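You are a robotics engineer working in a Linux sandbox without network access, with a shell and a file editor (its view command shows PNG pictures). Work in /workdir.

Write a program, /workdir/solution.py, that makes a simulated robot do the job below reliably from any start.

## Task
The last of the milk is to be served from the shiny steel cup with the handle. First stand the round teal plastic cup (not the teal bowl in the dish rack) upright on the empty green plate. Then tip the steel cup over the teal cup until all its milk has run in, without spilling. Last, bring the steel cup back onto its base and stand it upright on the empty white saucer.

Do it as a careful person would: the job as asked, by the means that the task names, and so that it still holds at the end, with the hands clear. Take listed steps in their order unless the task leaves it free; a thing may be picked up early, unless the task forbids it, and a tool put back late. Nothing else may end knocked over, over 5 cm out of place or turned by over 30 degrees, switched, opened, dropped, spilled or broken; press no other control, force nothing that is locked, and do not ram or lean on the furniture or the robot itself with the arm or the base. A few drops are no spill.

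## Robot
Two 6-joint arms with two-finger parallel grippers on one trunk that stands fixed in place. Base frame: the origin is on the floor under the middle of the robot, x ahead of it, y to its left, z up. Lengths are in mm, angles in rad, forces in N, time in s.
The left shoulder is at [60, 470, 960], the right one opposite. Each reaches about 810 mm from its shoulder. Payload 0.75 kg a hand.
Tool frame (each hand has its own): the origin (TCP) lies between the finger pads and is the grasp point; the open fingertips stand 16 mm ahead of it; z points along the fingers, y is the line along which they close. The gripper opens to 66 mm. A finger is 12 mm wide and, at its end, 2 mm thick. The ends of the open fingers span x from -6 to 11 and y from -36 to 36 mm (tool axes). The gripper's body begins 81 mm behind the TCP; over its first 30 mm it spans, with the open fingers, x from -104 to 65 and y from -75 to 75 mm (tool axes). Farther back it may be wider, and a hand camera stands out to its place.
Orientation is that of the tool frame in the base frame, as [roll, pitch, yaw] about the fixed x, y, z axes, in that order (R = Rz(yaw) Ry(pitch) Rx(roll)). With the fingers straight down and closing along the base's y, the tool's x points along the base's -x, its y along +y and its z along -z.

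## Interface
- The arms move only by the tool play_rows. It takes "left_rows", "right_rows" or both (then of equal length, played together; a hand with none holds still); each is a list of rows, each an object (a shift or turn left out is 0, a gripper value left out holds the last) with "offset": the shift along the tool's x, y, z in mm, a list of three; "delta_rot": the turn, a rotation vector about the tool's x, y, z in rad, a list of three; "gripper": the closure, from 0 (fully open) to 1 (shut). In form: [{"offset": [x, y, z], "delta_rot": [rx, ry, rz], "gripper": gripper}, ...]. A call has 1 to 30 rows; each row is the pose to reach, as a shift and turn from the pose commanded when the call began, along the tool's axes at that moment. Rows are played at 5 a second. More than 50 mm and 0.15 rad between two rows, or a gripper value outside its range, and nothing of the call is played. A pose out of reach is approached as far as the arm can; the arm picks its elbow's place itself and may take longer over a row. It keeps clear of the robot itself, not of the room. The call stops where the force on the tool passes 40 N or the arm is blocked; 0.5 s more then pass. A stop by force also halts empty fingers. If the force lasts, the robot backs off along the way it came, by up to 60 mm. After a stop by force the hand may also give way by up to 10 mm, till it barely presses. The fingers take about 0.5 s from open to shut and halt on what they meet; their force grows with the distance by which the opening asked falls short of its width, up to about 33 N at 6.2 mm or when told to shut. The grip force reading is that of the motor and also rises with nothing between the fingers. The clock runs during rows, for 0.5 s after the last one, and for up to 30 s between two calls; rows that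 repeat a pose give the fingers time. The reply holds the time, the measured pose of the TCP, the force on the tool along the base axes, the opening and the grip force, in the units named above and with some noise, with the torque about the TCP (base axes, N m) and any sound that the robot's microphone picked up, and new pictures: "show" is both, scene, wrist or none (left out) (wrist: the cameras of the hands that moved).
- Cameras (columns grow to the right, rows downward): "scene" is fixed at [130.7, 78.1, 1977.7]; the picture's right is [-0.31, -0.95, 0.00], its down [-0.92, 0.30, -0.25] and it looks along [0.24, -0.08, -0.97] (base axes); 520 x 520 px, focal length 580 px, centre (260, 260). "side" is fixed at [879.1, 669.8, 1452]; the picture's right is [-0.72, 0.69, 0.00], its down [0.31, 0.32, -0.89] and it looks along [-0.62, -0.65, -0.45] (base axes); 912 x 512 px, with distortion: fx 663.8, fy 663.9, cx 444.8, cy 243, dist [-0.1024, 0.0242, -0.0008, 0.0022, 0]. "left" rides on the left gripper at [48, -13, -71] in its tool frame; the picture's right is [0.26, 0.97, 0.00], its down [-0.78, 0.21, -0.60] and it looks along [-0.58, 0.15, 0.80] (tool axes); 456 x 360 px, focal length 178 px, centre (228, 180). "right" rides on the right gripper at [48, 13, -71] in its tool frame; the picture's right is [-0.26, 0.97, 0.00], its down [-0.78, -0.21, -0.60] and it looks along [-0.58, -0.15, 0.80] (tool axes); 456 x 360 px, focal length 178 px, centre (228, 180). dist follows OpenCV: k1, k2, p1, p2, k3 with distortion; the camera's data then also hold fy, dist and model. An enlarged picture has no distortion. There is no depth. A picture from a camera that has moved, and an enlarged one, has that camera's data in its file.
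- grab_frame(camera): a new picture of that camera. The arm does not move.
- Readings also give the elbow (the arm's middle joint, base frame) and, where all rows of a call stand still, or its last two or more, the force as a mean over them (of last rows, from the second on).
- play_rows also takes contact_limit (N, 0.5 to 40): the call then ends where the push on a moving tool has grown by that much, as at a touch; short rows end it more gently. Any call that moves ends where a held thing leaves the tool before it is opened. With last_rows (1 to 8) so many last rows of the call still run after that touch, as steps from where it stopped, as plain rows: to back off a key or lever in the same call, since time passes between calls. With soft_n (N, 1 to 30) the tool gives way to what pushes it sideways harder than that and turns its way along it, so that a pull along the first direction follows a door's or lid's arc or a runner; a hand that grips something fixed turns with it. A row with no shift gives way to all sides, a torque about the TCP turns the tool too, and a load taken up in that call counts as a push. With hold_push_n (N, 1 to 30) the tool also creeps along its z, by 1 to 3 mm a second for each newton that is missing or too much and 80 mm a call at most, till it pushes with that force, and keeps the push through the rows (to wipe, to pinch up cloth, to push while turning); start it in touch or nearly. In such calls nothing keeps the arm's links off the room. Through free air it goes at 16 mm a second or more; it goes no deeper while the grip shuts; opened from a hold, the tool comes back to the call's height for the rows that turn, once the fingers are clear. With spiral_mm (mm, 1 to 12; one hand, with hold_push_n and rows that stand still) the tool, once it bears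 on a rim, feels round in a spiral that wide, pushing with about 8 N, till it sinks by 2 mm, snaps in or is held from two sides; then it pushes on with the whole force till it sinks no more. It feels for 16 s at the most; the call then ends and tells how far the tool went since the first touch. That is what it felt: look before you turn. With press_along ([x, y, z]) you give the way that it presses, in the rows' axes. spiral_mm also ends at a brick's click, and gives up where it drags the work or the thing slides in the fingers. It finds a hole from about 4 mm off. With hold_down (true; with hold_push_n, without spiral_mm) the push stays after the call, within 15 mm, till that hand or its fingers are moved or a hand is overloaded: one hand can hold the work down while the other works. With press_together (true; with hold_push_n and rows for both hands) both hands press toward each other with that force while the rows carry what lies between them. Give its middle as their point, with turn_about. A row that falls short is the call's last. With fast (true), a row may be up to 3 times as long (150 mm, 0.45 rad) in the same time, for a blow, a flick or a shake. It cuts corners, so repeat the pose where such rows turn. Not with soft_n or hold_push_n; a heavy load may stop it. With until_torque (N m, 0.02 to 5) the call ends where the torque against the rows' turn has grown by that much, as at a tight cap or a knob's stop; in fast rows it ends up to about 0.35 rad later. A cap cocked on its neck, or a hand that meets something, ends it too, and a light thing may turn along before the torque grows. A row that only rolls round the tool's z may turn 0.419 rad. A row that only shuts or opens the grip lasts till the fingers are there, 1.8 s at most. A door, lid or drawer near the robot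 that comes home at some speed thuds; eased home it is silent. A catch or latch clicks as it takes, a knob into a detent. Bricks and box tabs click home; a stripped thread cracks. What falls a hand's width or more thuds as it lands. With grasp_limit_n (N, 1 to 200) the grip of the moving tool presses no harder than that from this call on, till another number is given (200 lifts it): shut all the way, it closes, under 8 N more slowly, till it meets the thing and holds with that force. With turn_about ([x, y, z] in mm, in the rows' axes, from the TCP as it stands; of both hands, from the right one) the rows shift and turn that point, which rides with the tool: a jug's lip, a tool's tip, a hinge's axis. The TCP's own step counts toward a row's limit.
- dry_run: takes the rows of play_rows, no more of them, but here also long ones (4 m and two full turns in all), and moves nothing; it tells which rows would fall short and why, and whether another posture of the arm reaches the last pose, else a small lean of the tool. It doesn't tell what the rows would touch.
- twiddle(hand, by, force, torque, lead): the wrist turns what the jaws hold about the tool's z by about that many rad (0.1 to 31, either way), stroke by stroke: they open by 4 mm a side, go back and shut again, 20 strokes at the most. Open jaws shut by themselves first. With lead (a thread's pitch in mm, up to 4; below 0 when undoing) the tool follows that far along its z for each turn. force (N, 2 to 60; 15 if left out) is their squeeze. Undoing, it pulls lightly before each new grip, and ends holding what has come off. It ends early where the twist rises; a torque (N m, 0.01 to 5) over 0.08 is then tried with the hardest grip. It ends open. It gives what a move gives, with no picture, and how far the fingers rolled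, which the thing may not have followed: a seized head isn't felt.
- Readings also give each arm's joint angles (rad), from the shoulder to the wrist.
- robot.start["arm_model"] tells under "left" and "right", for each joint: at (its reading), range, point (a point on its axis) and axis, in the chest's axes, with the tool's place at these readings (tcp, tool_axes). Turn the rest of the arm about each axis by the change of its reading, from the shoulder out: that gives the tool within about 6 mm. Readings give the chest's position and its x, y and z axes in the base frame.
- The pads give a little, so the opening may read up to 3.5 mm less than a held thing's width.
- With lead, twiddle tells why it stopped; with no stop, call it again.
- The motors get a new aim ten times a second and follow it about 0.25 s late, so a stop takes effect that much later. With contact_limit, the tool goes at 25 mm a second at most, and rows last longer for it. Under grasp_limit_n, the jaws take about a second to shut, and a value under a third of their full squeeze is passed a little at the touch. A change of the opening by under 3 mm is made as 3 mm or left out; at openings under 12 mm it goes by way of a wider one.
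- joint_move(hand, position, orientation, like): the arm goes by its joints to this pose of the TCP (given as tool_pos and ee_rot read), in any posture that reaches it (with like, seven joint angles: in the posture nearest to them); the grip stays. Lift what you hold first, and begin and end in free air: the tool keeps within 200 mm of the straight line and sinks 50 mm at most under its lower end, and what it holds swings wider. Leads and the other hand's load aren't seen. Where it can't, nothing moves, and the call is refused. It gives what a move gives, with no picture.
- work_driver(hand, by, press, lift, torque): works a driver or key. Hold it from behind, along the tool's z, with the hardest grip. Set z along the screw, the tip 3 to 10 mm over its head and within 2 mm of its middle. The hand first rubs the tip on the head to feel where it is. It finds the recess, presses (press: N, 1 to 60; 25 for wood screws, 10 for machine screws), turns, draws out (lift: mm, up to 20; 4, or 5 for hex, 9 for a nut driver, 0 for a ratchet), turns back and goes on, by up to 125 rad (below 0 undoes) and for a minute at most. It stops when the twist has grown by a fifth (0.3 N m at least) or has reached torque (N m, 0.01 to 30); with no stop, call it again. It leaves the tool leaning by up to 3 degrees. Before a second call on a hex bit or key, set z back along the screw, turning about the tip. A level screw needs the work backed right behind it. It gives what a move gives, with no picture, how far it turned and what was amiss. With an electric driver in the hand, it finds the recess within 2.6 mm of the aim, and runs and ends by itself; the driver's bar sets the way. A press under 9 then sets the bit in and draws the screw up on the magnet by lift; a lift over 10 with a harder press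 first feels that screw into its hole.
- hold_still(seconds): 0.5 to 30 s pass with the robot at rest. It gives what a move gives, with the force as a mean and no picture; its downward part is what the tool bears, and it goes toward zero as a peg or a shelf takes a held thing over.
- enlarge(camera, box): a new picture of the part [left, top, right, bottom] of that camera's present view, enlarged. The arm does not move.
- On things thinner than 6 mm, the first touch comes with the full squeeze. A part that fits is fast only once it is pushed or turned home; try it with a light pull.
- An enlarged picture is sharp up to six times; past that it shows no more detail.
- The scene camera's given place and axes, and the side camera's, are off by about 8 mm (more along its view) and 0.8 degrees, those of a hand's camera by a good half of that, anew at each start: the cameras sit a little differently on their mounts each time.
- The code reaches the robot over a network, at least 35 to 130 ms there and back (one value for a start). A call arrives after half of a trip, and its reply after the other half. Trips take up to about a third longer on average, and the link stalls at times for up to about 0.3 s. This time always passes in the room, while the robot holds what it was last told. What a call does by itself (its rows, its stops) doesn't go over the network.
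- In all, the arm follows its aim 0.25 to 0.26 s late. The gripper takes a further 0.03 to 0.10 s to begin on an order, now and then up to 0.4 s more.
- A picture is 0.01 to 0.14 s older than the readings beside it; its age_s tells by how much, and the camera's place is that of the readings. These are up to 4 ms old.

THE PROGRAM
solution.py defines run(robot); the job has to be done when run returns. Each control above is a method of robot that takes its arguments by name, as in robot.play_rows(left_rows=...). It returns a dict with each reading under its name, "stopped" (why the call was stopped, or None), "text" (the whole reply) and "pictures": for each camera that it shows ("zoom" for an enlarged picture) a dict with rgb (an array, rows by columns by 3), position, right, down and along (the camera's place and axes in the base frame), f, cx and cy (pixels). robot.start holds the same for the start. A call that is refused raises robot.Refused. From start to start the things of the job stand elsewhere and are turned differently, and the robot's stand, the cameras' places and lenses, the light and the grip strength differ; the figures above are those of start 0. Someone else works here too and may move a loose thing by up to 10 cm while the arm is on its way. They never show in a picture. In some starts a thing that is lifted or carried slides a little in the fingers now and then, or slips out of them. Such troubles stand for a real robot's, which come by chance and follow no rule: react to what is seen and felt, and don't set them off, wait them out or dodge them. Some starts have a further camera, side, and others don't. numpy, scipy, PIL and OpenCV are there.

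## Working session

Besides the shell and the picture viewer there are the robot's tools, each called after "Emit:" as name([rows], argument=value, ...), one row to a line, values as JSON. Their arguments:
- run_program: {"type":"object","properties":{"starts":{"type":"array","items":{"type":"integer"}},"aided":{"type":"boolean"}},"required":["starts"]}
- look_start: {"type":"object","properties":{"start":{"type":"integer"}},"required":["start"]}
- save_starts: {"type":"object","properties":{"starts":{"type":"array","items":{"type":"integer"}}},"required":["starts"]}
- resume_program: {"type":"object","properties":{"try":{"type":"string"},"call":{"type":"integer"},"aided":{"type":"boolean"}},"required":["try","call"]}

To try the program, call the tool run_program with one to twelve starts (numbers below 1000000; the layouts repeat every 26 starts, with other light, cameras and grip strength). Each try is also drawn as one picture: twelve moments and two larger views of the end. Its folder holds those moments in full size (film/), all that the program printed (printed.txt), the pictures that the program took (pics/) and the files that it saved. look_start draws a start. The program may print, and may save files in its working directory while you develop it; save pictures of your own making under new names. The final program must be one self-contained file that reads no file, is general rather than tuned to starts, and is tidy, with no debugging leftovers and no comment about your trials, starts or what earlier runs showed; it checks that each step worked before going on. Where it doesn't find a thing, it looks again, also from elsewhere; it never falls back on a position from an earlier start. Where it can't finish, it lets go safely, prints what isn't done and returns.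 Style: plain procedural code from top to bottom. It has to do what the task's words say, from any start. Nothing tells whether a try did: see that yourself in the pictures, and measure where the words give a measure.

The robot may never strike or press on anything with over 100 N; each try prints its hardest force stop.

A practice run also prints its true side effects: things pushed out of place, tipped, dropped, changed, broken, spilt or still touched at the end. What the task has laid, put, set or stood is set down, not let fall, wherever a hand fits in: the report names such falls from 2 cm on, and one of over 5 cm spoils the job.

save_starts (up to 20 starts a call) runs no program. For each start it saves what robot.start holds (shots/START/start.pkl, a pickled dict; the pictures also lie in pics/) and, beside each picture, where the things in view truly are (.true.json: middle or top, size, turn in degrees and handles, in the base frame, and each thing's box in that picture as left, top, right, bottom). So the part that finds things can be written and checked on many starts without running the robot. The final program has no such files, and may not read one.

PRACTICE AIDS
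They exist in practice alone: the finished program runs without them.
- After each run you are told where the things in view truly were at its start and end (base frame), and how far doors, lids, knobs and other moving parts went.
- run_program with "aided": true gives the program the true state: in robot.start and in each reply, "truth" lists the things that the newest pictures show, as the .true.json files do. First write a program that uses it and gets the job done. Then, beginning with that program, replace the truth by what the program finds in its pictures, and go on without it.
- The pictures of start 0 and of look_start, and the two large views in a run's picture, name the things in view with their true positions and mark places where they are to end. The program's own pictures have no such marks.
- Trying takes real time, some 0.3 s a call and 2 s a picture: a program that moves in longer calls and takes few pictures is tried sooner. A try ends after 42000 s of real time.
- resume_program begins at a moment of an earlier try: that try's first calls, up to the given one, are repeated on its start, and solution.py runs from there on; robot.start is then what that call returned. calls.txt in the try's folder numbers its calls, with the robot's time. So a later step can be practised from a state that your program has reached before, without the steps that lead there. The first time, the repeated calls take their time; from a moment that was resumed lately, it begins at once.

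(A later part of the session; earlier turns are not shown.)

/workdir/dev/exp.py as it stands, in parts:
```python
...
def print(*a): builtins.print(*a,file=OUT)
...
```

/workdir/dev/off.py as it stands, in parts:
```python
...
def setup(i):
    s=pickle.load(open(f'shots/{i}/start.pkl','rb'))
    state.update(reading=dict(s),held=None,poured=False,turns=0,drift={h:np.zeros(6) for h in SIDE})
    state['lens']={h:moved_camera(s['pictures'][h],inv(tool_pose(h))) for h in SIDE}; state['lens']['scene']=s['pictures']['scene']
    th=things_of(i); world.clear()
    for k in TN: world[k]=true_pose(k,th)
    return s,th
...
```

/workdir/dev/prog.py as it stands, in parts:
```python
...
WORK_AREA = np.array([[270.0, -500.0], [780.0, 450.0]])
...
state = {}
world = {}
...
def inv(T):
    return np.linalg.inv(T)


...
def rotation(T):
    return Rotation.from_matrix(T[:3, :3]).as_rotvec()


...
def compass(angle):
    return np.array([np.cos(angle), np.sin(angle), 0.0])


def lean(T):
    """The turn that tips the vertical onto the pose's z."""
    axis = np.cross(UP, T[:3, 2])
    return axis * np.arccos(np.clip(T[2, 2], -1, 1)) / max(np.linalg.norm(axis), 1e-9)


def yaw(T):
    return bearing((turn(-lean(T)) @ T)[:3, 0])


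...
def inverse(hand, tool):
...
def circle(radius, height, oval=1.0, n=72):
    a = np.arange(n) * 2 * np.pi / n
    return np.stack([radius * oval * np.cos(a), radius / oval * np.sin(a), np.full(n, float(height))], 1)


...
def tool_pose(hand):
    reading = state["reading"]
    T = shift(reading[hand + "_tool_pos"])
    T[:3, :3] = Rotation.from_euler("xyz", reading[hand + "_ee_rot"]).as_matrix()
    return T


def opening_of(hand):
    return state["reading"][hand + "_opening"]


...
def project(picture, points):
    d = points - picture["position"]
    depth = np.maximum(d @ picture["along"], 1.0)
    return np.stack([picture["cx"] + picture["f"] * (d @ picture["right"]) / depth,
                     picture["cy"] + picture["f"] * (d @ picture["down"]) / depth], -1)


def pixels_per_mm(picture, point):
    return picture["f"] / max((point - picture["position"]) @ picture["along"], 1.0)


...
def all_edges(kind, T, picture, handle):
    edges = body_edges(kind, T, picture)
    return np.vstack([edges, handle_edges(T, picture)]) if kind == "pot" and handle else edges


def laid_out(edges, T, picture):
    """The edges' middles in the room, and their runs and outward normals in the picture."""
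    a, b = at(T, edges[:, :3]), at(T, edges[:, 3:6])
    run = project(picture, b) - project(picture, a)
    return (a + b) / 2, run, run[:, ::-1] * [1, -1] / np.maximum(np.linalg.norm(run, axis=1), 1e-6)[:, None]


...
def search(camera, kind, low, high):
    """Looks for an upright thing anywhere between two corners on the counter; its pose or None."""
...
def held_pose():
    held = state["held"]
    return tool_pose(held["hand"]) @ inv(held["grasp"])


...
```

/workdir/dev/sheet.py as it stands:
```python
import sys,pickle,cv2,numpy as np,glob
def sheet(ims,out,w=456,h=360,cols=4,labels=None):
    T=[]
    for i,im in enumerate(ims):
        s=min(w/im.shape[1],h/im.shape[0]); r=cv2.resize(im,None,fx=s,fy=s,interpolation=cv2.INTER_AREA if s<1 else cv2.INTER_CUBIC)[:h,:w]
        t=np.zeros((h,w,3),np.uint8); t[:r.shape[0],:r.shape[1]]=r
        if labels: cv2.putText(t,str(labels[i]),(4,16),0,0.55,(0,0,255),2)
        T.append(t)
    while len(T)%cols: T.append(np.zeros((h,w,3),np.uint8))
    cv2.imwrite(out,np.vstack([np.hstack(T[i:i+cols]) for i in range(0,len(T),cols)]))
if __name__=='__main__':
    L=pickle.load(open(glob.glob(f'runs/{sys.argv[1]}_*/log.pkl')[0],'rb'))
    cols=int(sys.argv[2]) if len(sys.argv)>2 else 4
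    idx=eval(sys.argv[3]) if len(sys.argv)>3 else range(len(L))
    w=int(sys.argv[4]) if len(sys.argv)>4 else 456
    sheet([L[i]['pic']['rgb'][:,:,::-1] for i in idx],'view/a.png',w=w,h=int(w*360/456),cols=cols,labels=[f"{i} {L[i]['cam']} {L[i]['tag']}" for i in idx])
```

```bash
cd /workdir && cat >> dev/off.py <<'EOF'
class Fake:
    def __init__(s,start): s.start=start
    def grab_frame(s,camera): return {'pictures':{camera:dict(s.start['pictures'][camera])}}
    def enlarge(s,camera,box):
        p=s.start['pictures'][camera]; H,W=p['rgb'].shape[:2]; l,t,r,b=box
        k=min(W/(r-l),H/(b-t),6); cx,cy=(l+r)/2,(t+b)/2
        M=np.array([[k,0,W/2-k*cx],[0,k,H/2-k*cy]])
        return {'pictures':{'zoom':dict(p,rgb=cv2.warpAffine(p['rgb'],M,(W,H),flags=cv2.INTER_CUBIC),f=p['f']*k,cx=W/2+k*(p['cx']-cx),cy=H/2+k*(p['cy']-cy))}}
def overlay(pic,kind,T,handle=True,k=1,guess=None):
    im=cv2.resize(pic['rgb'][:,:,::-1],None,fx=k,fy=k,interpolation=cv2.INTER_CUBIC)
    if 'mask' in pic:
        m=cv2.resize(pic['mask'].astype(np.float32),None,fx=k,fy=k)<0.5; im[m]=im[m]*0.6+np.array([60,0,60])
    for TT,col in ((guess,(255,128,0)),(T,(0,0,255))):
        if TT is None: continue
        e=all_edges(kind,TT,pic,handle); U=project(pic,laid_out(e,TT,pic)[0])
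        for u in ((U+0.5)*k-0.5)[::(1 if TT is T else 3)]:
            if np.all(np.abs(u)<9999): cv2.circle(im,(int(u[0]*16),int(u[1]*16)),14,col,-1,cv2.LINE_AA,4)
    return im
EOF
cat > dev/t11.py <<'EOF'
from off import *
import prog
fit0=prog.fit; LOG=[]
def fit(kind,guess,picture,*a):
    r=fit0(kind,guess,picture,*a); LOG.append((kind,guess,picture,r)); return r
prog.fit=fit
for i in range(40):
    s,th=setup(i); state['robot']=Fake(s); tr=dict(world); out=f'{i:2d}'
    for k in ('plate','saucer','cup','pot'):
        t=time.time(); LOG.clear(); T=search('scene',k,*WORK_AREA)
        sc=[round(float(l[3][0]),2) for l in LOG]
        if T is None: out+=f' | {k} NONE {sc}'
        else:
            out+=f' | {k} {(T[:3,3]-tr[k][:3,3]).round().astype(int).tolist()} {sc}'
            if k=='pot': out+=f' yaw {np.degrees(rotation(inv(tr[k])@T)[2]):.0f}'
        out+=f' {time.time()-t:.1f}s'
    print(out,flush=True)
EOF
OMP_NUM_THREADS=1 timeout 570 python3 dev/t11.py
```

```text
 0 | plate [-10, -14, 11] [0.95] 0.6s | saucer [-12, -12, 7] [0.96] 0.9s | cup [-2, -18, 4] [0.82] 0.7s | pot [-8, -11, 6] [0.42] yaw -0 1.0s
 1 | plate [2, -6, 2] [0.96] 0.4s | saucer [6, -6, 3] [0.95] 1.1s | cup [1, -9, 7] [0.86] 0.8s | pot [6, -5, -2] [0.64] yaw -2 1.0s
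 2 | plate [13, 13, -6] [0.96] 0.4s | saucer [12, 14, -3] [0.93] 0.9s | cup [22, 18, -23] [0.7] 0.7s | pot [19, 20, -18] [0.41] yaw -1 1.0s
 3 | plate [-7, 19, -14] [0.7] 0.3s | saucer [-3, 20, -6] [0.92] 0.7s | cup [-5, 15, -12] [0.67] 0.5s | pot NONE [0.0, 0.25, 0.0, 0.15] 1.1s
 4 | plate [24, 2, -8] [0.57] 0.5s | saucer [21, 7, 21] [0.94] 1.0s | cup [32, -3, -10] [0.55] 0.7s | pot [24, 6, 14] [0.47] yaw -2 1.0s
 5 | plate [-5, -12, -4] [0.93] 0.3s | saucer [-5, -11, -6] [0.89] 0.8s | cup [-9, -12, 14] [0.67] 0.6s | pot [-6, -13, 8] [0.0, 0.0, 0.0, 0.45] yaw 0 1.2s
 6 | plate [20, -15, 13] [0.92] 0.4s | saucer [23, -14, 11] [0.94] 1.0s | cup [31, -10, -14] [0.81] 0.8s | pot [26, -10, 2] [0.0, 0.44] yaw 6 1.1s
 7 | plate [-12, 20, -5] [0.93] 0.4s | saucer [-12, 21, -1] [0.92] 0.7s | cup [-10, 21, -8] [0.66] 0.5s | pot [-13, 21, 5] [0.6] yaw 1 0.8s
 8 | plate [-11, 8, -20] [0.91] 0.3s | saucer [-12, 9, -18] [0.91] 0.7s | cup [-23, 8, 4] [0.74] 0.5s | pot [117, 148, 25] [0.0, 0.31] yaw -1 1.0s
 9 | plate [-11, -3, 2] [0.83] 0.2s | saucer [-6, -1, 3] [0.92] 0.6s | cup [-6, -8, -9] [0.8] 0.4s | pot [-11, -6, 12] [0.17, 0.41] yaw 0 0.8s
10 | plate [-23, -10, -11] [0.89] 0.5s | saucer [-14, -8, -10] [0.96] 0.9s | cup [-28, -13, -7] [0.68] 0.7s | pot [-16, -14, -16] [0.49] yaw -1 1.0s
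11 | plate [9, -8, 2] [0.91] 0.3s | saucer [8, -7, -1] [0.93] 0.8s | cup [25, -14, -20] [0.75] 0.6s | pot [14, -5, -3] [0.46] yaw 2 0.9s
12 | plate [-1, 4, 2] [0.84] 0.2s | saucer [-6, 5, 11] [0.88] 0.3s | cup [4, 7, 3] [0.7] 0.4s | pot [3, 11, -11] [0.33] yaw 1 0.4s
13 | plate [-6, 19, -23] [0.95] 0.5s | saucer [-9, 19, -19] [0.96] 1.1s | cup [-3, 20, -26] [0.93] 0.8s | pot [-6, 24, -27] [0.0, 0.4] yaw 4 1.3s
14 | plate [-1, -2, -7] [0.92] 0.4s | saucer [-2, -2, -3] [0.91] 1.0s | cup [-3, -2, 11] [0.86] 0.7s | pot [0, 1, -6] [0.69] yaw 1 1.0s
15 | plate [1, -9, 2] [0.95] 0.4s | saucer [3, -8, 2] [0.82] 1.1s | cup [5, -7, -2] [0.67] 1.0s | pot [4, -7, 0] [0.49] yaw 2 1.0s
16 | plate [2, 3, -20] [0.91] 0.3s | saucer [5, 4, -24] [0.9] 0.7s | cup [-15, 6, 11] [0.6] 0.4s | pot [4, 3, -18] [0.0, 0.48] yaw 2 0.9s
17 | plate [23, 7, -11] [0.92] 0.4s | saucer [28, 8, -9] [0.88] 0.9s | cup [15, 9, 8] [0.66] 0.7s | pot [21, 6, 3] [0.43] yaw 0 0.9s
18 | plate [2, 10, -6] [0.86] 0.3s | saucer [4, 15, -14] [0.15, 0.14, 0.43] 0.8s | cup [8, 8, -13] [0.77] 0.4s | pot [5, 12, -10] [0.22, 0.15, 0.38] yaw 2 0.9s
19 | plate [-1, 12, -2] [0.8] 0.3s | saucer [-3, 12, 10] [0.91] 0.6s | cup [4, 12, -3] [0.72] 0.4s | pot [2, 15, 1] [0.42] yaw 1 0.7s
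20 | plate [-6, -14, -1] [0.95] 0.4s | saucer [-3, -13, -3] [0.93] 0.9s | cup [2, -19, -16] [0.8] 0.7s | pot [-2, -15, -5] [0.45] yaw -9 1.0s
21 | plate [11, -16, -2] [0.97] 0.4s | saucer [15, -12, 3] [0.96] 0.9s | cup [12, -22, -1] [0.68] 0.7s | pot [15, -19, -5] [0.46] yaw -1 1.1s
22 | plate [-4, 5, 4] [0.93] 0.4s | saucer [-2, 7, 8] [0.77] 0.8s | cup [7, 6, -18] [0.78] 0.6s | pot [4, 11, -6] [0.45] yaw -1 0.9s
23 | plate [9, -7, 2] [0.93] 0.4s | saucer [10, -6, -3] [0.95] 0.9s | cup [8, -8, 5] [0.76] 0.8s | pot [18, -6, -12] [0.5] yaw -0 1.1s
24 | plate [13, 13, -14] [0.96] 0.4s | saucer [11, 13, -14] [0.92] 0.8s | cup [0, 8, 11] [0.74] 0.6s | pot [3, 10, -2] [0.44] yaw 1 0.9s
25 | plate [-6, 5, -5] [0.9] 0.4s | saucer [-4, 6, -6] [0.97] 0.9s | cup [0, 1, -10] [0.83] 0.7s | pot [-1, 3, -10] [0.44] yaw -0 1.1s
26 | plate [21, -4, 2] [0.94] 0.4s | saucer [25, -3, 2] [0.95] 0.7s | cup [27, -12, -12] [0.75] 0.5s | pot [26, -4, -1] [0.4] yaw -0 0.8s
27 | plate [-14, 8, -2] [0.94] 0.4s | saucer [-14, 9, 0] [0.96] 0.9s | cup [-12, 9, -3] [0.92] 0.8s | pot [-14, 9, 5] [0.54] yaw 7 1.1s
28 | plate [13, 8, -20] [0.95] 0.5s | saucer [15, 9, -21] [0.78] 1.1s | cup [10, 8, -17] [0.75] 0.7s | pot [14, 9, -17] [0.42] yaw -2 1.2s
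29 | plate [20, 8, 4] [0.91] 0.4s | saucer [22, 9, 6] [0.96] 1.0s | cup [30, 4, -4] [0.84] 0.8s | pot [31, 8, -8] [0.5] yaw 1 1.1s
30 | plate [6, -1, -5] [0.69] 0.4s | saucer [0, 1, -9] [0.94] 1.1s | cup [5, 2, -5] [0.5] 0.8s | pot NONE [0.0, 0.0, 0.29, 0.17] 1.2s
31 | plate [0, 0, 10] [0.95] 0.4s | saucer [-1, 2, 16] [0.93] 0.9s | cup [16, -18, -19] [0.61] 0.6s | pot [5, 0, 4] [0.4] yaw -3 0.9s
32 | plate [2, 3, -1] [0.9] 0.3s | saucer [6, 5, 0] [0.93] 0.6s | cup [15, 3, -22] [0.73] 0.4s | pot [13, 6, -14] [0.42] yaw -1 0.7s
33 | plate [-11, 2, -3] [0.86] 0.3s | saucer [-6, 2, -4] [0.9] 0.5s | cup [-10, -3, -12] [0.75] 0.3s | pot [-5, -1, -13] [0.0, 0.35] yaw -1 0.6s
34 | plate [-21, 1, 4] [0.88] 0.4s | saucer [-20, -1, 3] [0.91] 0.9s | cup [-17, -11, -5] [0.7] 0.7s | pot [-18, -8, -4] [0.26, 0.4] yaw 0 1.1s
35 | plate [-8, 5, -5] [0.94] 0.5s | saucer [-6, 7, -3] [0.91] 1.1s | cup [-14, 5, 0] [0.65] 0.9s | pot [-8, 5, 0] [0.63] yaw -1 1.2s
36 | plate [0, -1, 5] [0.92] 0.3s | saucer [0, -1, 0] [0.91] 0.6s | cup [9, -1, -11] [0.82] 0.4s | pot [4, 3, -10] [0.34] yaw -4 0.6s
37 | plate [5, -6, 5] [0.86] 0.2s | saucer [4, -6, 4] [0.9] 0.4s | cup [14, -9, -4] [0.79] 0.4s | pot NONE [0.0, 0.0, 0.0, 0.15] 0.8s
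38 | plate [7, -8, -20] [0.97] 0.5s | saucer [9, -7, -18] [0.86] 1.1s | cup [-4, -5, 7] [0.66] 1.0s | pot [11, -8, -19] [0.56] yaw -0 1.2s
39 | plate [2, -5, 2] [0.98] 0.4s | saucer [1, -4, 5] [0.87] 0.9s | cup [3, -4, 5] [0.87] 0.7s | pot [4, 2, 0] [0.0, 0.41] yaw -1 1.0s
```

```bash
cd /workdir && cat > dev/wrap.py <<'EOF'

# ======================= dev wrapper =======================
import builtins, pickle, sys, time, traceback
_OUT = open('out.txt', 'w', buffering=1); _LOG = []; _T = {'truth': None, 'clock': 0, 'calls': 0, 'pics': 0}
_TN = {'cup': 'plastic cup', 'plate': 'bread plate', 'saucer': 'saucer', 'pot': 'milk pot'}
np.set_printoptions(precision=1, suppress=True, linewidth=200)
def _p(*a): builtins.print(f"[{_T['clock']:6.1f} c{_T['calls']}]", *a, file=_OUT)
def print(*a): _p('PRINT', *a); builtins.print(*a)
def _true(kind):
    for t in _T['truth'] or []:
        if t['name'] == _TN[kind]: return t
def _ts(kind):
    t = _true(kind)
    if not t: return ''
    c = np.array(t['centre']); a = np.radians(t['yaw'] + (180 if kind == 'pot' else 0))
    if kind == 'pot' and t['tilt'] < 20: c = c - 18 * compass(a)
    return f"true {c[:2]} foot {t['foot_top_z'][0]} yaw {(np.degrees(a) + 180) % 360 - 180:.0f} tilt {t['tilt']}"
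def _ps(T): return 'None' if T is None else f"{T[:3, 3]} yaw {np.degrees(yaw(T)):.0f} lean {np.degrees(lean(T))[:2]}"
class _Robot:
    def __init__(s, r): s.r = r; s.start = r.start; s.Refused = r.Refused
    def __getattr__(s, name):
        def call(**k):
            _T['calls'] += 1
            r = getattr(s.r, name)(**k)
            _T['clock'] = r.get('clock', _T['clock'])
            if r.get('truth') is not None and r.get('pictures'):
                tr = r['truth']; _T['truth'] = tr['things'] if isinstance(tr, dict) else tr
            if name in ('play_rows', 'hold_still'):
                h = 'left' if 'left_rows' in k else 'right'
                extra = [l for l in r['text'].split('\n') if any(w in l.lower() for w in ('sound', 'heard', 'short', 'stopp', 'slip', 'left the'))]
                if r['stopped'] or extra: _p('   !!', r['stopped'], extra)
                if _VERBOSE and name == 'play_rows':
                    _p('    ', h, len(k[h + '_rows']), np.array(r[h + '_tool_pos']), 'F', np.array(r[h + '_ft_force']), 'o', r[h + '_opening'], 'q', np.degrees(np.array(r[h + '_joint angles']))[[0, 1, 3, 4, 5, 6]])
            return r
        return call
_fit = fit
def fit(kind, guess, picture, *a):
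    t = time.process_time(); score, T = _fit(kind, guess, picture, *a)
    stack = [f.name for f in traceback.extract_stack()[-7:-1] if not f.name.startswith('_') and f.name not in ('sight', 'call', 'run')]
    pic = {k: v for k, v in picture.items() if isinstance(k, str)}; pic['mask'] = pic['mask'].astype(np.uint8)
    _LOG.append(dict(pic=pic, cam=_T['cam'], kind=kind, guess=guess, args=a, T=T, score=score, tag=stack[-1], truth=_T['truth'], clock=_T['clock'], read={k: v for k, v in state['reading'].items() if k not in ('pictures', 'text', 'arm_model', 'truth')}))
    _p(f"  #{len(_LOG) - 1} {stack[-1]} {_T['cam']} {kind} {score:.2f} {_ps(T)} moved {T[:3, 3] - guess[:3, 3]} {_ts(kind)}")
    return score, T
_snap = snap
def snap(camera, *a):
    _T['cam'] = camera; _T['pics'] += 1
    return _snap(camera, *a)
def _trace(name, show=lambda *a: '', after=lambda r, *a: None):
    f = globals()[name]
    def _g(*a, **k):
        _p(name, show(*a)); r = f(*a, **k); s = after(r, *a)
        if s: _p('  ->', s)
        return r
    globals()[name] = _g
def _peek(tag):
    if not _PEEK: return
    cam = 'side' if 'side' in _T['cams'] else 'scene'
    p = _T['cams'][cam]; p = dict(p, f=p.get('f', p.get('fx')))
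    c = held_pose()[:3, 3] + 30 * held_pose()[:3, 2] if state['held'] else tool_pose(_T['hand'])[:3, 3]
    uv = project(p, c); r = 130 * pixels_per_mm(p, c); H, W = p['rgb'].shape[:2]
    box = [int(np.clip(uv[0] - r, 0, W - 30)), int(np.clip(uv[1] - r, 0, H - 30)), int(np.clip(uv[0] + r, 30, W)), int(np.clip(uv[1] + r, 30, H))]
    pic = state['robot'].enlarge(camera=cam, box=box)['pictures']['zoom']
    _LOG.append(dict(pic=pic, cam=cam, kind=None, tag=tag, truth=_T['truth'], clock=_T['clock']))
    _p(f"  #{len(_LOG) - 1} peek {tag}", _ts(state['held']['kind']) if state['held'] else '', '| held', _ps(held_pose()) if state['held'] else '')
_trace('calibrate', lambda h: h, lambda r, h: str(state['lens'][h]['position']))
_trace('take', lambda h, g: (_T.update(hand=h), f"{h} {g['kind']} handle={g['handle']} side={g.get('side')} q={np.degrees(inverse(h, world[g['kind']] @ g['grasp']))}")[1],
       lambda r, h, g: (_peek('taken'), f"opening {opening_of(h)} level {state['held']['level']:.1f} grasp off {(inv(g['grasp']) @ state['held']['grasp'])[:3, 3]}")[1])
_trace('carry', _ps, lambda r, g: (_peek('carried'), f"{_ps(held_pose())} opening {opening_of(state['held']['hand'])}")[1])
_trace('put_down', _ps, lambda r, s: _peek('put'))
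_trace('let_go', lambda: (_peek('letgo'), _ps(held_pose()))[1])
_trace('guide', lambda *a: '', lambda r, *a: f"place {r} held {_ps(held_pose())}")
_trace('post_watch', lambda *a: '', lambda r, *a: f"{r} {tool_pose(r)[:3, 3]} q={np.degrees(inverse(r, tool_pose(r)))}")
_trace('tip', lambda c, h, t, g: f"to {t[-1]:.0f} gap {g[-1]:.0f}")
for _n in ('pour', 'put_aside', 'clear_hands', 'overlook'): _trace(_n)
_trace('stand_on', lambda d: d)
_run = run
def run(robot):
    _T['cams'] = robot.start['pictures']
    try: _run(_Robot(robot))
    except Exception: _p(traceback.format_exc()); builtins.print('CRASH', traceback.format_exc()[-400:])
    finally:
        _p('end; pictures', _T['pics']); pickle.dump(_LOG, open('log.pkl', 'wb'))
EOF
cat > dev/mk.sh <<'EOF'
#!/bin/bash
# usage: mk.sh PEEK VERBOSE
cd /workdir
cat dev/p1.py dev/p2.py dev/p3.py > dev/prog.py
( cat dev/prog.py; echo; echo "_PEEK=${1:-0}; _VERBOSE=${2:-0}"; cat dev/wrap.py ) > solution.py
python3 -c "import ast;ast.parse(open('solution.py').read())"
EOF
chmod +x dev/mk.sh; dev/mk.sh 1 1
cat > dev/show.py <<'EOF'
import sys,glob
from off import *
from sheet import sheet
d=glob.glob(f'runs/{sys.argv[1]}*')[0]
L=pickle.load(open(d+'/log.pkl','rb'))
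idx=eval(sys.argv[2]) if len(sys.argv)>2 else range(len(L))
cols=int(sys.argv[3]) if len(sys.argv)>3 else 5
w=int(sys.argv[4]) if len(sys.argv)>4 else 330
plain=len(sys.argv)>5
ims=[];lab=[]
for i in idx:
    if i>=len(L): break
    e=L[i]
    if e['kind'] and not plain: ims.append(overlay(e['pic'],e['kind'],e['T'],guess=e['guess'])); lab.append(f"{i} {e['tag']} {e['cam'][0]} {e['kind']} {e['score']:.2f}")
    else: ims.append(e['pic']['rgb'][:,:,::-1]); lab.append(f"{i} {e['tag']}")
sheet(ims,'view/a.png',w=w,h=int(w*360/456),cols=cols,labels=lab)
EOF
```

```text
(no output)
```

Emit:
run_program(starts=[17], aided=true)

```text
start 17: the program ran to its end; ended at 771 s after 479 calls; force stops 0; side effects: none; picture: runs/016_start17/film.png
truly, at the start (base frame, mm): plastic cup middle [614.0, -181.0, 925.0], turned -131.0 degrees; bread plate middle [346.0, -210.0, 911.0], turned 61.0 degrees; milk pot middle [592.0, -13.0, 942.0], turned -6.0 degrees; saucer middle [320.0, 173.0, 911.0], turned -90.0 degrees; pestle middle [620.0, 580.0, 970.0], turned -90.0 degrees; strawberry middle [625.0, 413.0, 917.0], turned -91.0 degrees; fruit dish middle [640.0, 410.0, 921.0], turned -90.0 degrees; wiping cloth middle [564.0, 250.0, 901.0], its own corners [[516.0, 351.0, 901.0], [514.0, 152.0, 901.0], [519.0, 150.0, 903.0], [517.0, 349.0, 904.0]], 53% lying open
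truly, at the end (base frame, mm): plastic cup middle [346.0, -212.0, 934.0], turned -119.0 degrees; bread plate middle [346.0, -210.0, 911.0], turned 61.0 degrees; milk pot middle [459.0, -73.0, 942.0], turned 46.0 degrees; saucer middle [320.0, 173.0, 911.0], turned -90.0 degrees; fruit dish middle [640.0, 410.0, 921.0], turned -90.0 degrees; wiping cloth middle [564.0, 250.0, 901.0], its own corners [[516.0, 351.0, 901.0], [514.0, 152.0, 901.0], [519.0, 150.0, 903.0], [517.0, 349.0, 904.0]], 53% lying open; strawberry middle [657.0, 410.0, 920.0], turned -90.0 degrees
truly, parts that move: blender dial turns from 0 (shut) to 120 (open) degrees: 0 at the start, 0 to 0 on the way, 0 at the end
Trying again, because the teal cup is not where it was
Trying again, because the teal cup is not where it was
Trying again, because the teal cup is not where it was
Trying again, because the teal cup is not where it was
Trying again, because the right arm does not reach the white saucer
Trying again, because the teal cup is not to be seen standing on the counter
Trying again, because the teal cup is not to be seen standing on the counter
Trying again, because the teal cup is not to be seen standing on the counter
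Trying again, because the teal cup is not to be seen standing on the counter
Trying again, because the teal cup is not to be seen standing on the counter
Trying again, because the teal cup is not to be seen standing on the counter
Not done
```

```bash
cd /workdir; grep -v "^\[.*\]      " runs/016_start17/out.txt | cut -c1-230 | head -150
```

```text
[   0.0 c0] calibrate left
[   4.2 c4]   -> [ 44.5 -12.1 -67. ]
[   4.2 c4] calibrate right
[   9.0 c8]   -> [ 46.4  10.1 -68.6]
[   9.0 c8] clear_hands 
[   9.0 c10]   #0 search scene plate 0.99 [ 369.8 -202.9  883.6] yaw -0 lean [ 1.2 -0.8] moved [  3.1  -4.6 -16.4] true [ 346. -210.] foot 900.0 yaw 61 tilt 0
[   9.0 c12]   #1 search scene saucer 0.95 [347.4 180.8 888.3] yaw 0 lean [ 0.7 -0.9] moved [  2.2   2.1 -11.7] true [320. 173.] foot 900.0 yaw -90 tilt 0
[   9.0 c14]   #2 search scene cup 0.72 [ 629.1 -171.5  908.3] yaw 121 lean [ 1.5 -0.5] moved [-2.5  3.8  8.3] true [ 614. -181.] foot 900.0 yaw -131 tilt 0
[   9.0 c16]   #3 search scene pot 0.57 [642.8 -11.  880.1] yaw 175 lean [ 0.8 -1.4] moved [ 11.9  -2.4 -19.9] true [609.9 -14.9] foot 900.0 yaw 174 tilt 0
[   9.0 c16] take right cup handle=False side=None q=[ 32.6  38.2  59.6  -3.6  50.5 -14.7]
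[  17.7 c18]   #4 take right cup 0.73 [ 607.5 -183.3  900.6] yaw -179 lean [2. 5.] moved [-21.6 -11.7   0.6] true [ 614. -181.] foot 900.0 yaw -131 tilt 0
[  19.6 c20]   #5 take right cup 0.85 [ 604.9 -182.3  900.9] yaw -180 lean [1.3 5.8] moved [-2.6  1.   0.3] true [ 614. -181.] foot 900.0 yaw -131 tilt 0
[  22.4 c23]   #6 take right cup 0.82 [ 607.2 -182.9  899.8] yaw -180 lean [1.4 4.7] moved [ 2.3 -0.6 -1.1] true [ 614. -181.] foot 900.0 yaw -131 tilt 0
[  29.7 c28]   #7 peek taken true [ 613. -179.] foot 900.0 yaw -131 tilt 0 | held [ 611.1 -184.   902.7] yaw 121 lean [-0. -0.]
[  29.7 c28]   -> opening 3.6 level 2.7 grasp off [ 0.5 -2.1  2.6]
[  29.7 c28] stand_on plate
[  29.7 c28] post_watch 
[  34.3 c29]   -> left [ 385.6  -53.9 1063.9] q=[-47.7  30.9  57.4 -39.9  60.9  58. ]
[  34.3 c30]   #8 spot_base left plate 0.98 [ 339.8 -203.5  884.5] yaw -0 lean [2.6 0.6] moved [-30.   -0.6 -15.5] true [ 346. -210.] foot 900.0 yaw 61 tilt 0
[  34.3 c30] carry [ 339.8 -203.5  944.7] yaw 134 lean [0. 0.]
[  42.3 c34]   #9 peek carried true [ 340. -194.] foot 936.0 yaw -118 tilt 4 | held [ 340.2 -202.4  946.1] yaw 134 lean [ 0.1 -1.1]
[  42.3 c34]   -> [ 340.2 -202.4  946.1] yaw 134 lean [ 0.1 -1.1] opening 3.4
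[  42.3 c34] guide 
[  42.3 c35]   #10 guide left cup 0.79 [ 333.8 -183.9  929. ] yaw -104 lean [5.5 3.6] moved [-6.9 20.5  1.1] true [ 340. -194.] foot 936.0 yaw -118 tilt 4
[  42.3 c36]   #11 guide left plate 1.00 [ 340.3 -203.3  884. ] yaw -0 lean [2.7 0.6] moved [ 0.5  0.1 -0.6] true [ 346. -210.] foot 900.0 yaw 61 tilt 0
[  42.3 c36]   -> place [ 343.4 -221.6  899. ] held [ 336.9 -200.   942.4] yaw 134 lean [2.9 3. ]
[  44.5 c37] guide 
[  44.5 c38]   #12 guide left cup 0.74 [ 340.5 -203.4  912.3] yaw -99 lean [3.3 0.7] moved [0.7 1.1 0.6] true [ 345. -215.] foot 924.0 yaw -117 tilt 0
[  44.5 c39]   #13 guide left plate 0.98 [ 340.3 -203.1  884.2] yaw -0 lean [2.7 0.5] moved [ 0.5  0.3 -0.4] true [ 346. -210.] foot 900.0 yaw 61 tilt 0
[  44.5 c39]   -> place [ 342.9 -222.4  898.3] held [ 343.3 -221.1  926. ] yaw 134 lean [0.7 0.1]
[  44.5 c39] put_down [ 342.9 -222.4  910.3] yaw 134 lean [0. 0.]
[  50.3 c46]   #14 peek letgo true [ 345. -211.] foot 907.0 yaw -117 tilt 3 | held [ 344.3 -217.5  909.4] yaw 135 lean [ 1.2 -1. ]
[  50.3 c46] let_go [ 344.3 -217.5  909.4] yaw 135 lean [ 1.2 -1. ]
[  55.7 c50]   #15 peek put  | held 
[  55.7 c51]   #16 stand_on left cup 0.67 [ 340.7 -207.8  893.5] yaw -166 lean [ 1.2 -0.7] moved [ 0.7 -3.8 -3. ] true [ 346. -212.] foot 909.0 yaw -119 tilt 0
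[  55.7 c51] clear_hands 
[  64.6 c54]   #17 find scene plate 0.99 [ 370.1 -203.   882.7] yaw -0 lean [ 1.2 -0.9] moved [ 30.2   0.5 -17.3] true [ 346. -210.] foot 900.0 yaw 61 tilt 0
[  64.6 c55]   #18 find scene saucer 0.94 [347.2 180.7 888.8] yaw 0 lean [ 0.6 -0.7] moved [ -0.1  -0.1 -11.2] true [320. 173.] foot 900.0 yaw -90 tilt 0
[  64.6 c56]   #19 find scene cup 0.69 [ 356.9 -200.9  933.5] yaw -165 lean [-0.4 -0.2] moved [12.6 16.6 21.5] true [ 346. -212.] foot 909.0 yaw -119 tilt 0
[  64.6 c57]   #20 find scene pot 0.55 [642.5 -11.  880.7] yaw 175 lean [ 0.8 -1.4] moved [ -0.3   0.  -19.3] true [609.9 -14.9] foot 900.0 yaw 174 tilt 0
[  64.6 c57] take right pot handle=True side=1 q=[ 32.   49.3  50.8  57.2  48.1 -82.7]
[  70.7 c59]   #21 take right pot 0.42 [608.2 -12.5 904.7] yaw 175 lean [0.2 2.5] moved [-34.3  -1.5   4.7] true [609.9 -14.9] foot 900.0 yaw 174 tilt 0
[  74.7 c62]   #22 take right pot 0.41 [609.  -13.4 898.2] yaw 176 lean [0.3 3. ] moved [ 0.8 -1.  -6.6] true [609.9 -14.9] foot 900.0 yaw 174 tilt 0
[  80.1 c66]   #23 take right pot 0.61 [610.6 -13.7 900.9] yaw 178 lean [1. 2.] moved [ 1.6 -0.3  2.7] true [609.9 -14.9] foot 900.0 yaw 174 tilt 0
[  85.1 c71]   #24 peek taken true [607.9 -14.9] foot 900.0 yaw 174 tilt 0 | held [612.6 -14.6 903.4] yaw 178 lean [-0. -0.]
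[  85.1 c71]   -> opening 9.4 level 3.4 grasp off [ 0.4 -1.2 -0.2]
[  85.1 c71] pour 
[  85.1 c71] post_watch 
[  89.7 c72]   -> left [ 375.4  -54.2 1103.3] q=[-48.5  30.4  50.6 -37.4  66.5  52.8]
[  89.7 c73]   #25 spot_base left cup 0.74 [ 341.1 -205.4  893.7] yaw -43 lean [1.8 2. ] moved [-15.9  -4.5 -18.3] true [ 346. -212.] foot 909.0 yaw -119 tilt 0
[  89.7 c73] carry [ 320.6 -210.   994.4] yaw -167 lean [0. 0.]
[ 100.5 c78]   #26 peek carried true [ 314.7 -209.9] foot 984.0 yaw -170 tilt 3 | held [ 318.8 -209.8  993.6] yaw -167 lean [-0.2 -0.1]
[ 100.5 c78]   -> [ 318.8 -209.8  993.6] yaw -167 lean [-0.2 -0.1] opening 9.4
[ 100.5 c78] guide 
[ 100.5 c79]   #27 guide left pot 0.40 [ 309.3 -207.3  971.6] yaw -167 lean [1.9 2.8] moved [-12.2   5.   -1. ] true [ 314.7 -209.9] foot 984.0 yaw -170 tilt 3
[ 100.5 c80]   #28 guide left cup 0.59 [ 341.7 -205.1  893.4] yaw -43 lean [2.  1.9] moved [ 0.6  0.3 -0.3] true [ 346. -212.] foot 909.0 yaw -119 tilt 0
[ 100.5 c80]   -> place [ 352.5 -210.   916. ] held [ 318.  -209.5  992.7] yaw -167 lean [0.1 0.7]
[ 100.5 c80] tip to 45 gap 22
[ 105.7 c81] guide 
[ 105.7 c82]   #29 guide left pot 0.36 [ 271.7 -191.8  998.5] yaw 173 lean [12.  44.6] moved [-1.8  2.8  2.2] true [ 293. -198.] foot 981.0 yaw 164 tilt 46
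[ 105.7 c83]   #30 guide left cup 0.67 [ 341.3 -205.   893.7] yaw -43 lean [1.9 2.1] moved [ 0.2  0.4 -0. ] true [ 346. -212.] foot 909.0 yaw -119 tilt 0
[ 105.7 c83]   -> place [ 356.9 -205.9  914.6] held [ 283.9 -189.  1016.3] yaw 173 lean [10.4 42.5]
[ 107.1 c84] tip to 56 gap 9
[ 109.3 c85] guide 
[ 109.3 c86]   #31 guide left pot 0.40 [ 267.3 -184.1  991.5] yaw 155 lean [16.8 56.7] moved [-0.1  2.5  2.6] true [ 297. -192.] foot 964.0 yaw 150 tilt 59
[ 109.3 c87]   #32 guide left cup 0.73 [ 341.5 -205.6  893.5] yaw -43 lean [1.8 2. ] moved [ 0.4 -0.2 -0.2] true [ 346. -212.] foot 909.0 yaw -119 tilt 0
[ 109.3 c87]   -> place [ 352.3 -219.2  912.9] held [ 275.1 -194.9 1007.3] yaw 155 lean [15.4 54.6]
[ 110.6 c88] tip to 68 gap 8
[ 114.0 c89] guide 
[ 114.0 c90]   #33 guide left pot 0.65 [ 267.1 -178.   990.4] yaw 154 lean [23.7 66.4] moved [-0.5 -1.6  1. ] true [ 301. -193.] foot 963.0 yaw 163 tilt 70
[ 114.0 c91]   #34 guide left cup 0.69 [ 341.3 -205.6  893.4] yaw -43 lean [1.8 1.9] moved [ 0.2 -0.2 -0.3] true [ 346. -212.] foot 909.0 yaw -119 tilt 0
[ 114.0 c91]   -> place [ 349.4 -228.   912.3] held [ 272.1 -197.6 1005.4] yaw 153 lean [22.4 64.2]
[ 114.0 c91] tip to 80 gap 8
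[ 119.3 c92] guide 
[ 119.3 c93]   #35 guide left pot 0.59 [ 270.6 -178.6  993.2] yaw 161 lean [30.7 75.8] moved [-0.4 -1.2  1. ] true [ 309. -199.] foot 960.0 yaw -160 tilt 81
[ 119.3 c94]   #36 guide left cup 0.00 [ 346.5 -201.1  887.6] yaw -43 lean [1.6 2. ] moved [ 5.4  4.3 -6.1] true [ 346. -212.] foot 909.0 yaw -119 tilt 0
[ 119.3 c94] tip to 0 gap 30
[ 125.2 c95] PRINT Trying again, because the teal cup is not where it was
[ 125.2 c95] clear_hands 
[ 125.2 c95] put_aside 
[ 125.2 c95] carry [ 514.8 -114.1  919.4] yaw -147 lean [0. 0.]
[ 132.1 c99]   #37 peek carried true [ 501.9 -102.5] foot 897.0 yaw -136 tilt 8 | held [ 514.5 -113.4  916.5] yaw -146 lean [ 0.1 -0.3]
[ 132.1 c99]   -> [ 514.5 -113.4  916.5] yaw -146 lean [ 0.1 -0.3] opening 9.6
[ 132.1 c99] put_down [ 514.8 -114.1  903.4] yaw -147 lean [0. 0.]
[ 136.7 c105]   #38 peek letgo true [ 500.9 -101.5] foot 897.0 yaw -136 tilt 4 | held [ 514.8 -113.2  907.6] yaw -147 lean [ 1.2 -0.7]
[ 136.7 c105] let_go [ 514.8 -113.2  907.6] yaw -147 lean [ 1.2 -0.7]
[ 143.7 c109]   #39 peek put  | held 
[ 153.4 c112]   #40 find scene plate 0.99 [ 370.1 -203.1  882.4] yaw -0 lean [ 1.1 -0.9] moved [  0.1  -0.1 -17.6] true [ 346. -210.] foot 900.0 yaw 61 tilt 0
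[ 153.4 c113]   #41 find scene saucer 0.95 [347.3 180.7 888.5] yaw 0 lean [ 0.7 -0.8] moved [  0.1   0.  -11.5] true [320. 173.] foot 900.0 yaw -90 tilt 0
[ 153.4 c114]   #42 find scene cup 0.00 [ 357.8 -212.3  902.7] yaw -43 lean [-0.2  0.2] moved [16.7 -6.9 -9.3] true [ 346. -212.] foot 909.0 yaw -119 tilt 0
[ 153.4 c116]   #43 search scene cup 0.00 [ 360.5 -214.   895. ] yaw 120 lean [0.  0.1] moved [ 5.1 -4.4 -5. ] true [ 346. -212.] foot 909.0 yaw -119 tilt 0
[ 153.4 c116] overlook 
[ 158.0 c119]   #44 search right cup 0.44 [ 351.5 -211.6  894.6] yaw 61 lean [-1.1 -1.6] moved [ 9.5  7.8 -5.4] true [ 346. -212.] foot 909.0 yaw -119 tilt 0
[ 161.9 c121]   #45 find scene pot 0.58 [534.2 -97.9 875.8] yaw -147 lean [ 0.6 -1.4] moved [ 19.5  15.3 -24.2] true [ 503.9 -100.9] foot 900.0 yaw -146 tilt 0
[ 161.9 c121] take right pot handle=True side=1 q=[  20.2   31.1   84.2   64.1   70.7 -116.2]
[ 167.3 c123]   #46 take right pot 0.42 [500.3 -98.1 907.5] yaw -131 lean [-2.6  2. ] moved [-33.9  -0.2   7.5] true [ 503.9 -100.9] foot 900.0 yaw -146 tilt 0
[ 169.8 c125]   #47 take right pot 0.37 [ 500.7 -101.5  902.2] yaw -133 lean [-0.6  2.3] moved [ 0.3 -3.4 -5.3] true [ 503.9 -100.9] foot 900.0 yaw -146 tilt 0
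[ 172.6 c128]   #48 take right pot 0.60 [ 502.9 -100.8  904.7] yaw -133 lean [-0.1  2.4] moved [2.2 0.6 2.5] true [ 503.9 -100.9] foot 900.0 yaw -146 tilt 0
[ 176.8 c132]   #49 peek taken true [ 502.9 -101.9] foot 900.0 yaw -146 tilt 0 | held [ 505.3 -100.7  906.8] yaw -133 lean [ 0. -0.]
[ 176.8 c132]   -> opening 9.4 level 6.8 grasp off [-0.1  1.1 -0.6]
[ 176.8 c132] pour 
[ 176.8 c132] post_watch 
[ 181.6 c133]   -> left [ 372.7  -63.5 1106.8] q=[-49.2  32.8  45.9 -36.9  68.5  51.2]
[ 181.6 c134]   #50 spot_base left cup 0.00 [ 346.1 -187.6  904.2] yaw 62 lean [ 0.  -0.3] moved [-5.3 24.  -7.8] true [ 346. -212.] foot 909.0 yaw -119 tilt 0
[ 181.6 c134] PRINT Trying again, because the teal cup is not where it was
[ 181.6 c134] clear_hands 
[ 181.6 c134] put_aside 
[ 181.6 c134] carry [ 505.2 -100.5  922.8] yaw -133 lean [0. 0.]
[ 185.4 c138]   #51 peek carried true [ 501.7 -101.7] foot 898.0 yaw -145 tilt 10 | held [ 507.4 -100.4  924.5] yaw -133 lean [ 0.1 -0.4]
[ 185.4 c138]   -> [ 507.4 -100.4  924.5] yaw -133 lean [ 0.1 -0.4] opening 9.6
[ 185.4 c138] put_down [ 505.2 -100.5  906.8] yaw -133 lean [0. 0.]
[ 193.4 c148]   #52 peek letgo true [ 502.1 -100.2] foot 900.0 yaw -147 tilt 0 | held [505.5 -96.7 910.2] yaw -132 lean [ 1.9 -1.6]
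[ 193.4 c148] let_go [505.5 -96.7 910.2] yaw -132 lean [ 1.9 -1.6]
[ 199.6 c152]   #53 peek put  | held 
[ 208.8 c155]   #54 find scene plate 0.99 [ 370.1 -203.2  882.3] yaw -0 lean [ 1.1 -0.9] moved [  0.   -0.  -17.7] true [ 346. -210.] foot 900.0 yaw 61 tilt 0
[ 208.8 c156]   #55 find scene saucer 0.95 [347.2 180.7 888.8] yaw 0 lean [ 0.6 -0.7] moved [ -0.1  -0.  -11.2] true [320. 173.] foot 900.0 yaw -90 tilt 0
[ 208.8 c157]   #56 find scene cup 0.52 [ 358.2 -209.3  909.5] yaw -179 lean [-0.1 -0.2] moved [ 6.8  2.4 -2.5] true [ 346. -212.] foot 909.0 yaw -119 tilt 0
[ 208.8 c158]   #57 find scene pot 0.61 [533.8 -96.8 874.5] yaw -148 lean [ 0.6 -1.4] moved [ 28.3  -0.  -25.5] true [ 503.1 -100.2] foot 900.0 yaw -147 tilt 0
[ 208.8 c158] take right pot handle=True side=1 q=[  20.5   30.6   85.1   64.6   69.6 -116.1]
[ 214.9 c160]   #58 take right pot 0.43 [499.1 -92.4 906.5] yaw -138 lean [-0.1  2.1] moved [-34.7   4.4   6.5] true [ 503.1 -100.2] foot 900.0 yaw -147 tilt 0
[ 218.5 c163]   #59 take right pot 0.36 [500.3 -99.4 902.1] yaw -139 lean [-0.2  2. ] moved [ 1.2 -7.  -4.3] true [ 503.1 -100.2] foot 900.0 yaw -147 tilt 0
[ 222.3 c167]   #60 take right pot 0.49 [ 501.6 -100.5  902.8] yaw -140 lean [-0.5  3. ] moved [ 1.3 -1.1  0.7] true [ 503.1 -100.2] foot 900.0 yaw -147 tilt 0
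[ 228.1 c173]   #61 peek taken true [ 502.1 -100.2] foot 900.0 yaw -147 tilt 0 | held [ 504.5 -100.   906. ] yaw -140 lean [-0.  0.]
[ 228.1 c173]   -> opening 9.4 level 6.0 grasp off [-0.1 -0.8  0.3]
[ 228.1 c173] pour 
[ 228.1 c173] post_watch 
[ 232.7 c174]   -> left [ 376.2  -60.7 1106.8] q=[-48.8  32.3  46.9 -36.9  67.8  51.9]
[ 232.7 c175]   #62 spot_base left cup 0.62 [ 341.3 -204.6  895.2] yaw -56 lean [3.  2.8] moved [-16.9   4.7 -16.8] true [ 346. -212.] foot 909.0 yaw -119 tilt 0
[ 232.7 c175] carry [ 322.5 -213.9  997. ] yaw -154 lean [0. 0.]
[ 242.8 c180]   #63 peek carried true [ 320.  -217.1] foot 992.0 yaw -161 tilt 1 | held [ 322.1 -215.5  999.8] yaw -154 lean [ 0.2 -0.4]
[ 242.8 c180]   -> [ 322.1 -215.5  999.8] yaw -154 lean [ 0.2 -0.4] opening 9.4
[ 242.8 c180] guide 
[ 242.8 c181]   #64 guide left pot 0.38 [ 316.1 -213.4  977.8] yaw -153 lean [3.4 1. ] moved [-10.    6.5   0.7] true [ 320.  -217.1] foot 992.0 yaw -161 tilt 1
[ 242.8 c182]   #65 guide left cup 0.48 [ 341.8 -203.4  894.8] yaw -56 lean [3.1 2.9] moved [ 0.5  1.2 -0.3] true [ 346. -212.] foot 909.0 yaw -119 tilt 0
[ 242.8 c182]   -> place [ 352.2 -209.9  919.9] held [ 322.9 -214.4 1001.6] yaw -153 lean [ 0.4 -1.8]
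[ 242.8 c182] tip to 45 gap 22
[ 248.1 c183] guide 
[ 248.1 c184]   #66 guide left pot 0.37 [ 270.6 -202.2 1000.1] yaw -176 lean [ 8.1 45.9] moved [-3.7  3.5  3.2] true [ 292. -205.] foot 981.0 yaw 165 tilt 47
[ 248.1 c185]   #67 guide left cup 0.49 [ 341.9 -203.3  894.9] yaw -56 lean [3.1 2.7] moved [ 0.6  1.2 -0.3] true [ 346. -212.] foot 909.0 yaw -119 tilt 0
[ 248.1 c185]   -> place [ 358.8 -201.4  918.2] held [ 283.2 -193.6 1019.3] yaw -177 lean [ 5.7 43. ]
[ 249.4 c186] tip to 56 gap 9
[ 251.7 c187] guide 
[ 251.7 c188]   #68 guide left pot 0.38 [ 268.  -190.2  996.7] yaw 160 lean [15.  58.2] moved [-1.4  3.8  4.6] true [ 299. -195.] foot 966.0 yaw 140 tilt 59
[ 251.7 c189]   #69 guide left cup 0.36 [ 341.9 -203.5  894.6] yaw -56 lean [2.3 2.8] moved [ 0.6  1.1 -0.6] true [ 346. -212.] foot 909.0 yaw -119 tilt 0
[ 251.7 c189] tip to 0 gap 30
[ 256.4 c190] PRINT Trying again, because the teal cup is not where it was
[ 256.4 c190] clear_hands 
[ 256.4 c190] put_aside 
[ 256.4 c190] carry [ 551.1 -151.   922. ] yaw -132 lean [0. 0.]
[ 262.3 c193]   #70 peek carried true [ 557.6 -157.4] foot 895.0 yaw -144 tilt 12 | held [ 553.4 -150.6  924.6] yaw -132 lean [-0.   0.1]
```

View /workdir/runs/016_start17/film.png

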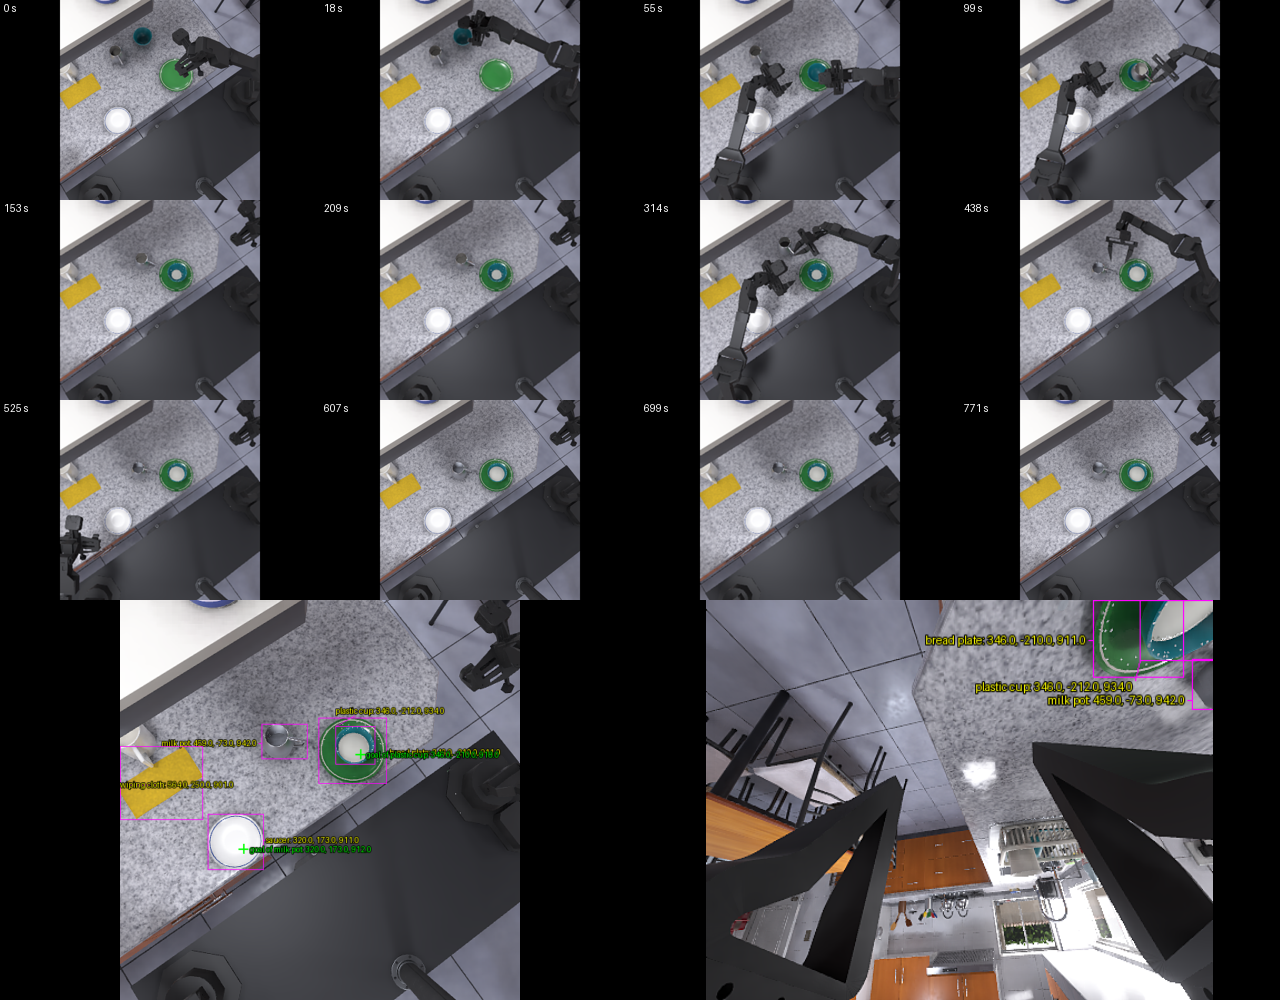

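```bash
cd /workdir && OMP_NUM_THREADS=1 python3 dev/show.py 016 "list(range(21,39))+[42,44]" 5 380
```

```text
(no output)
```

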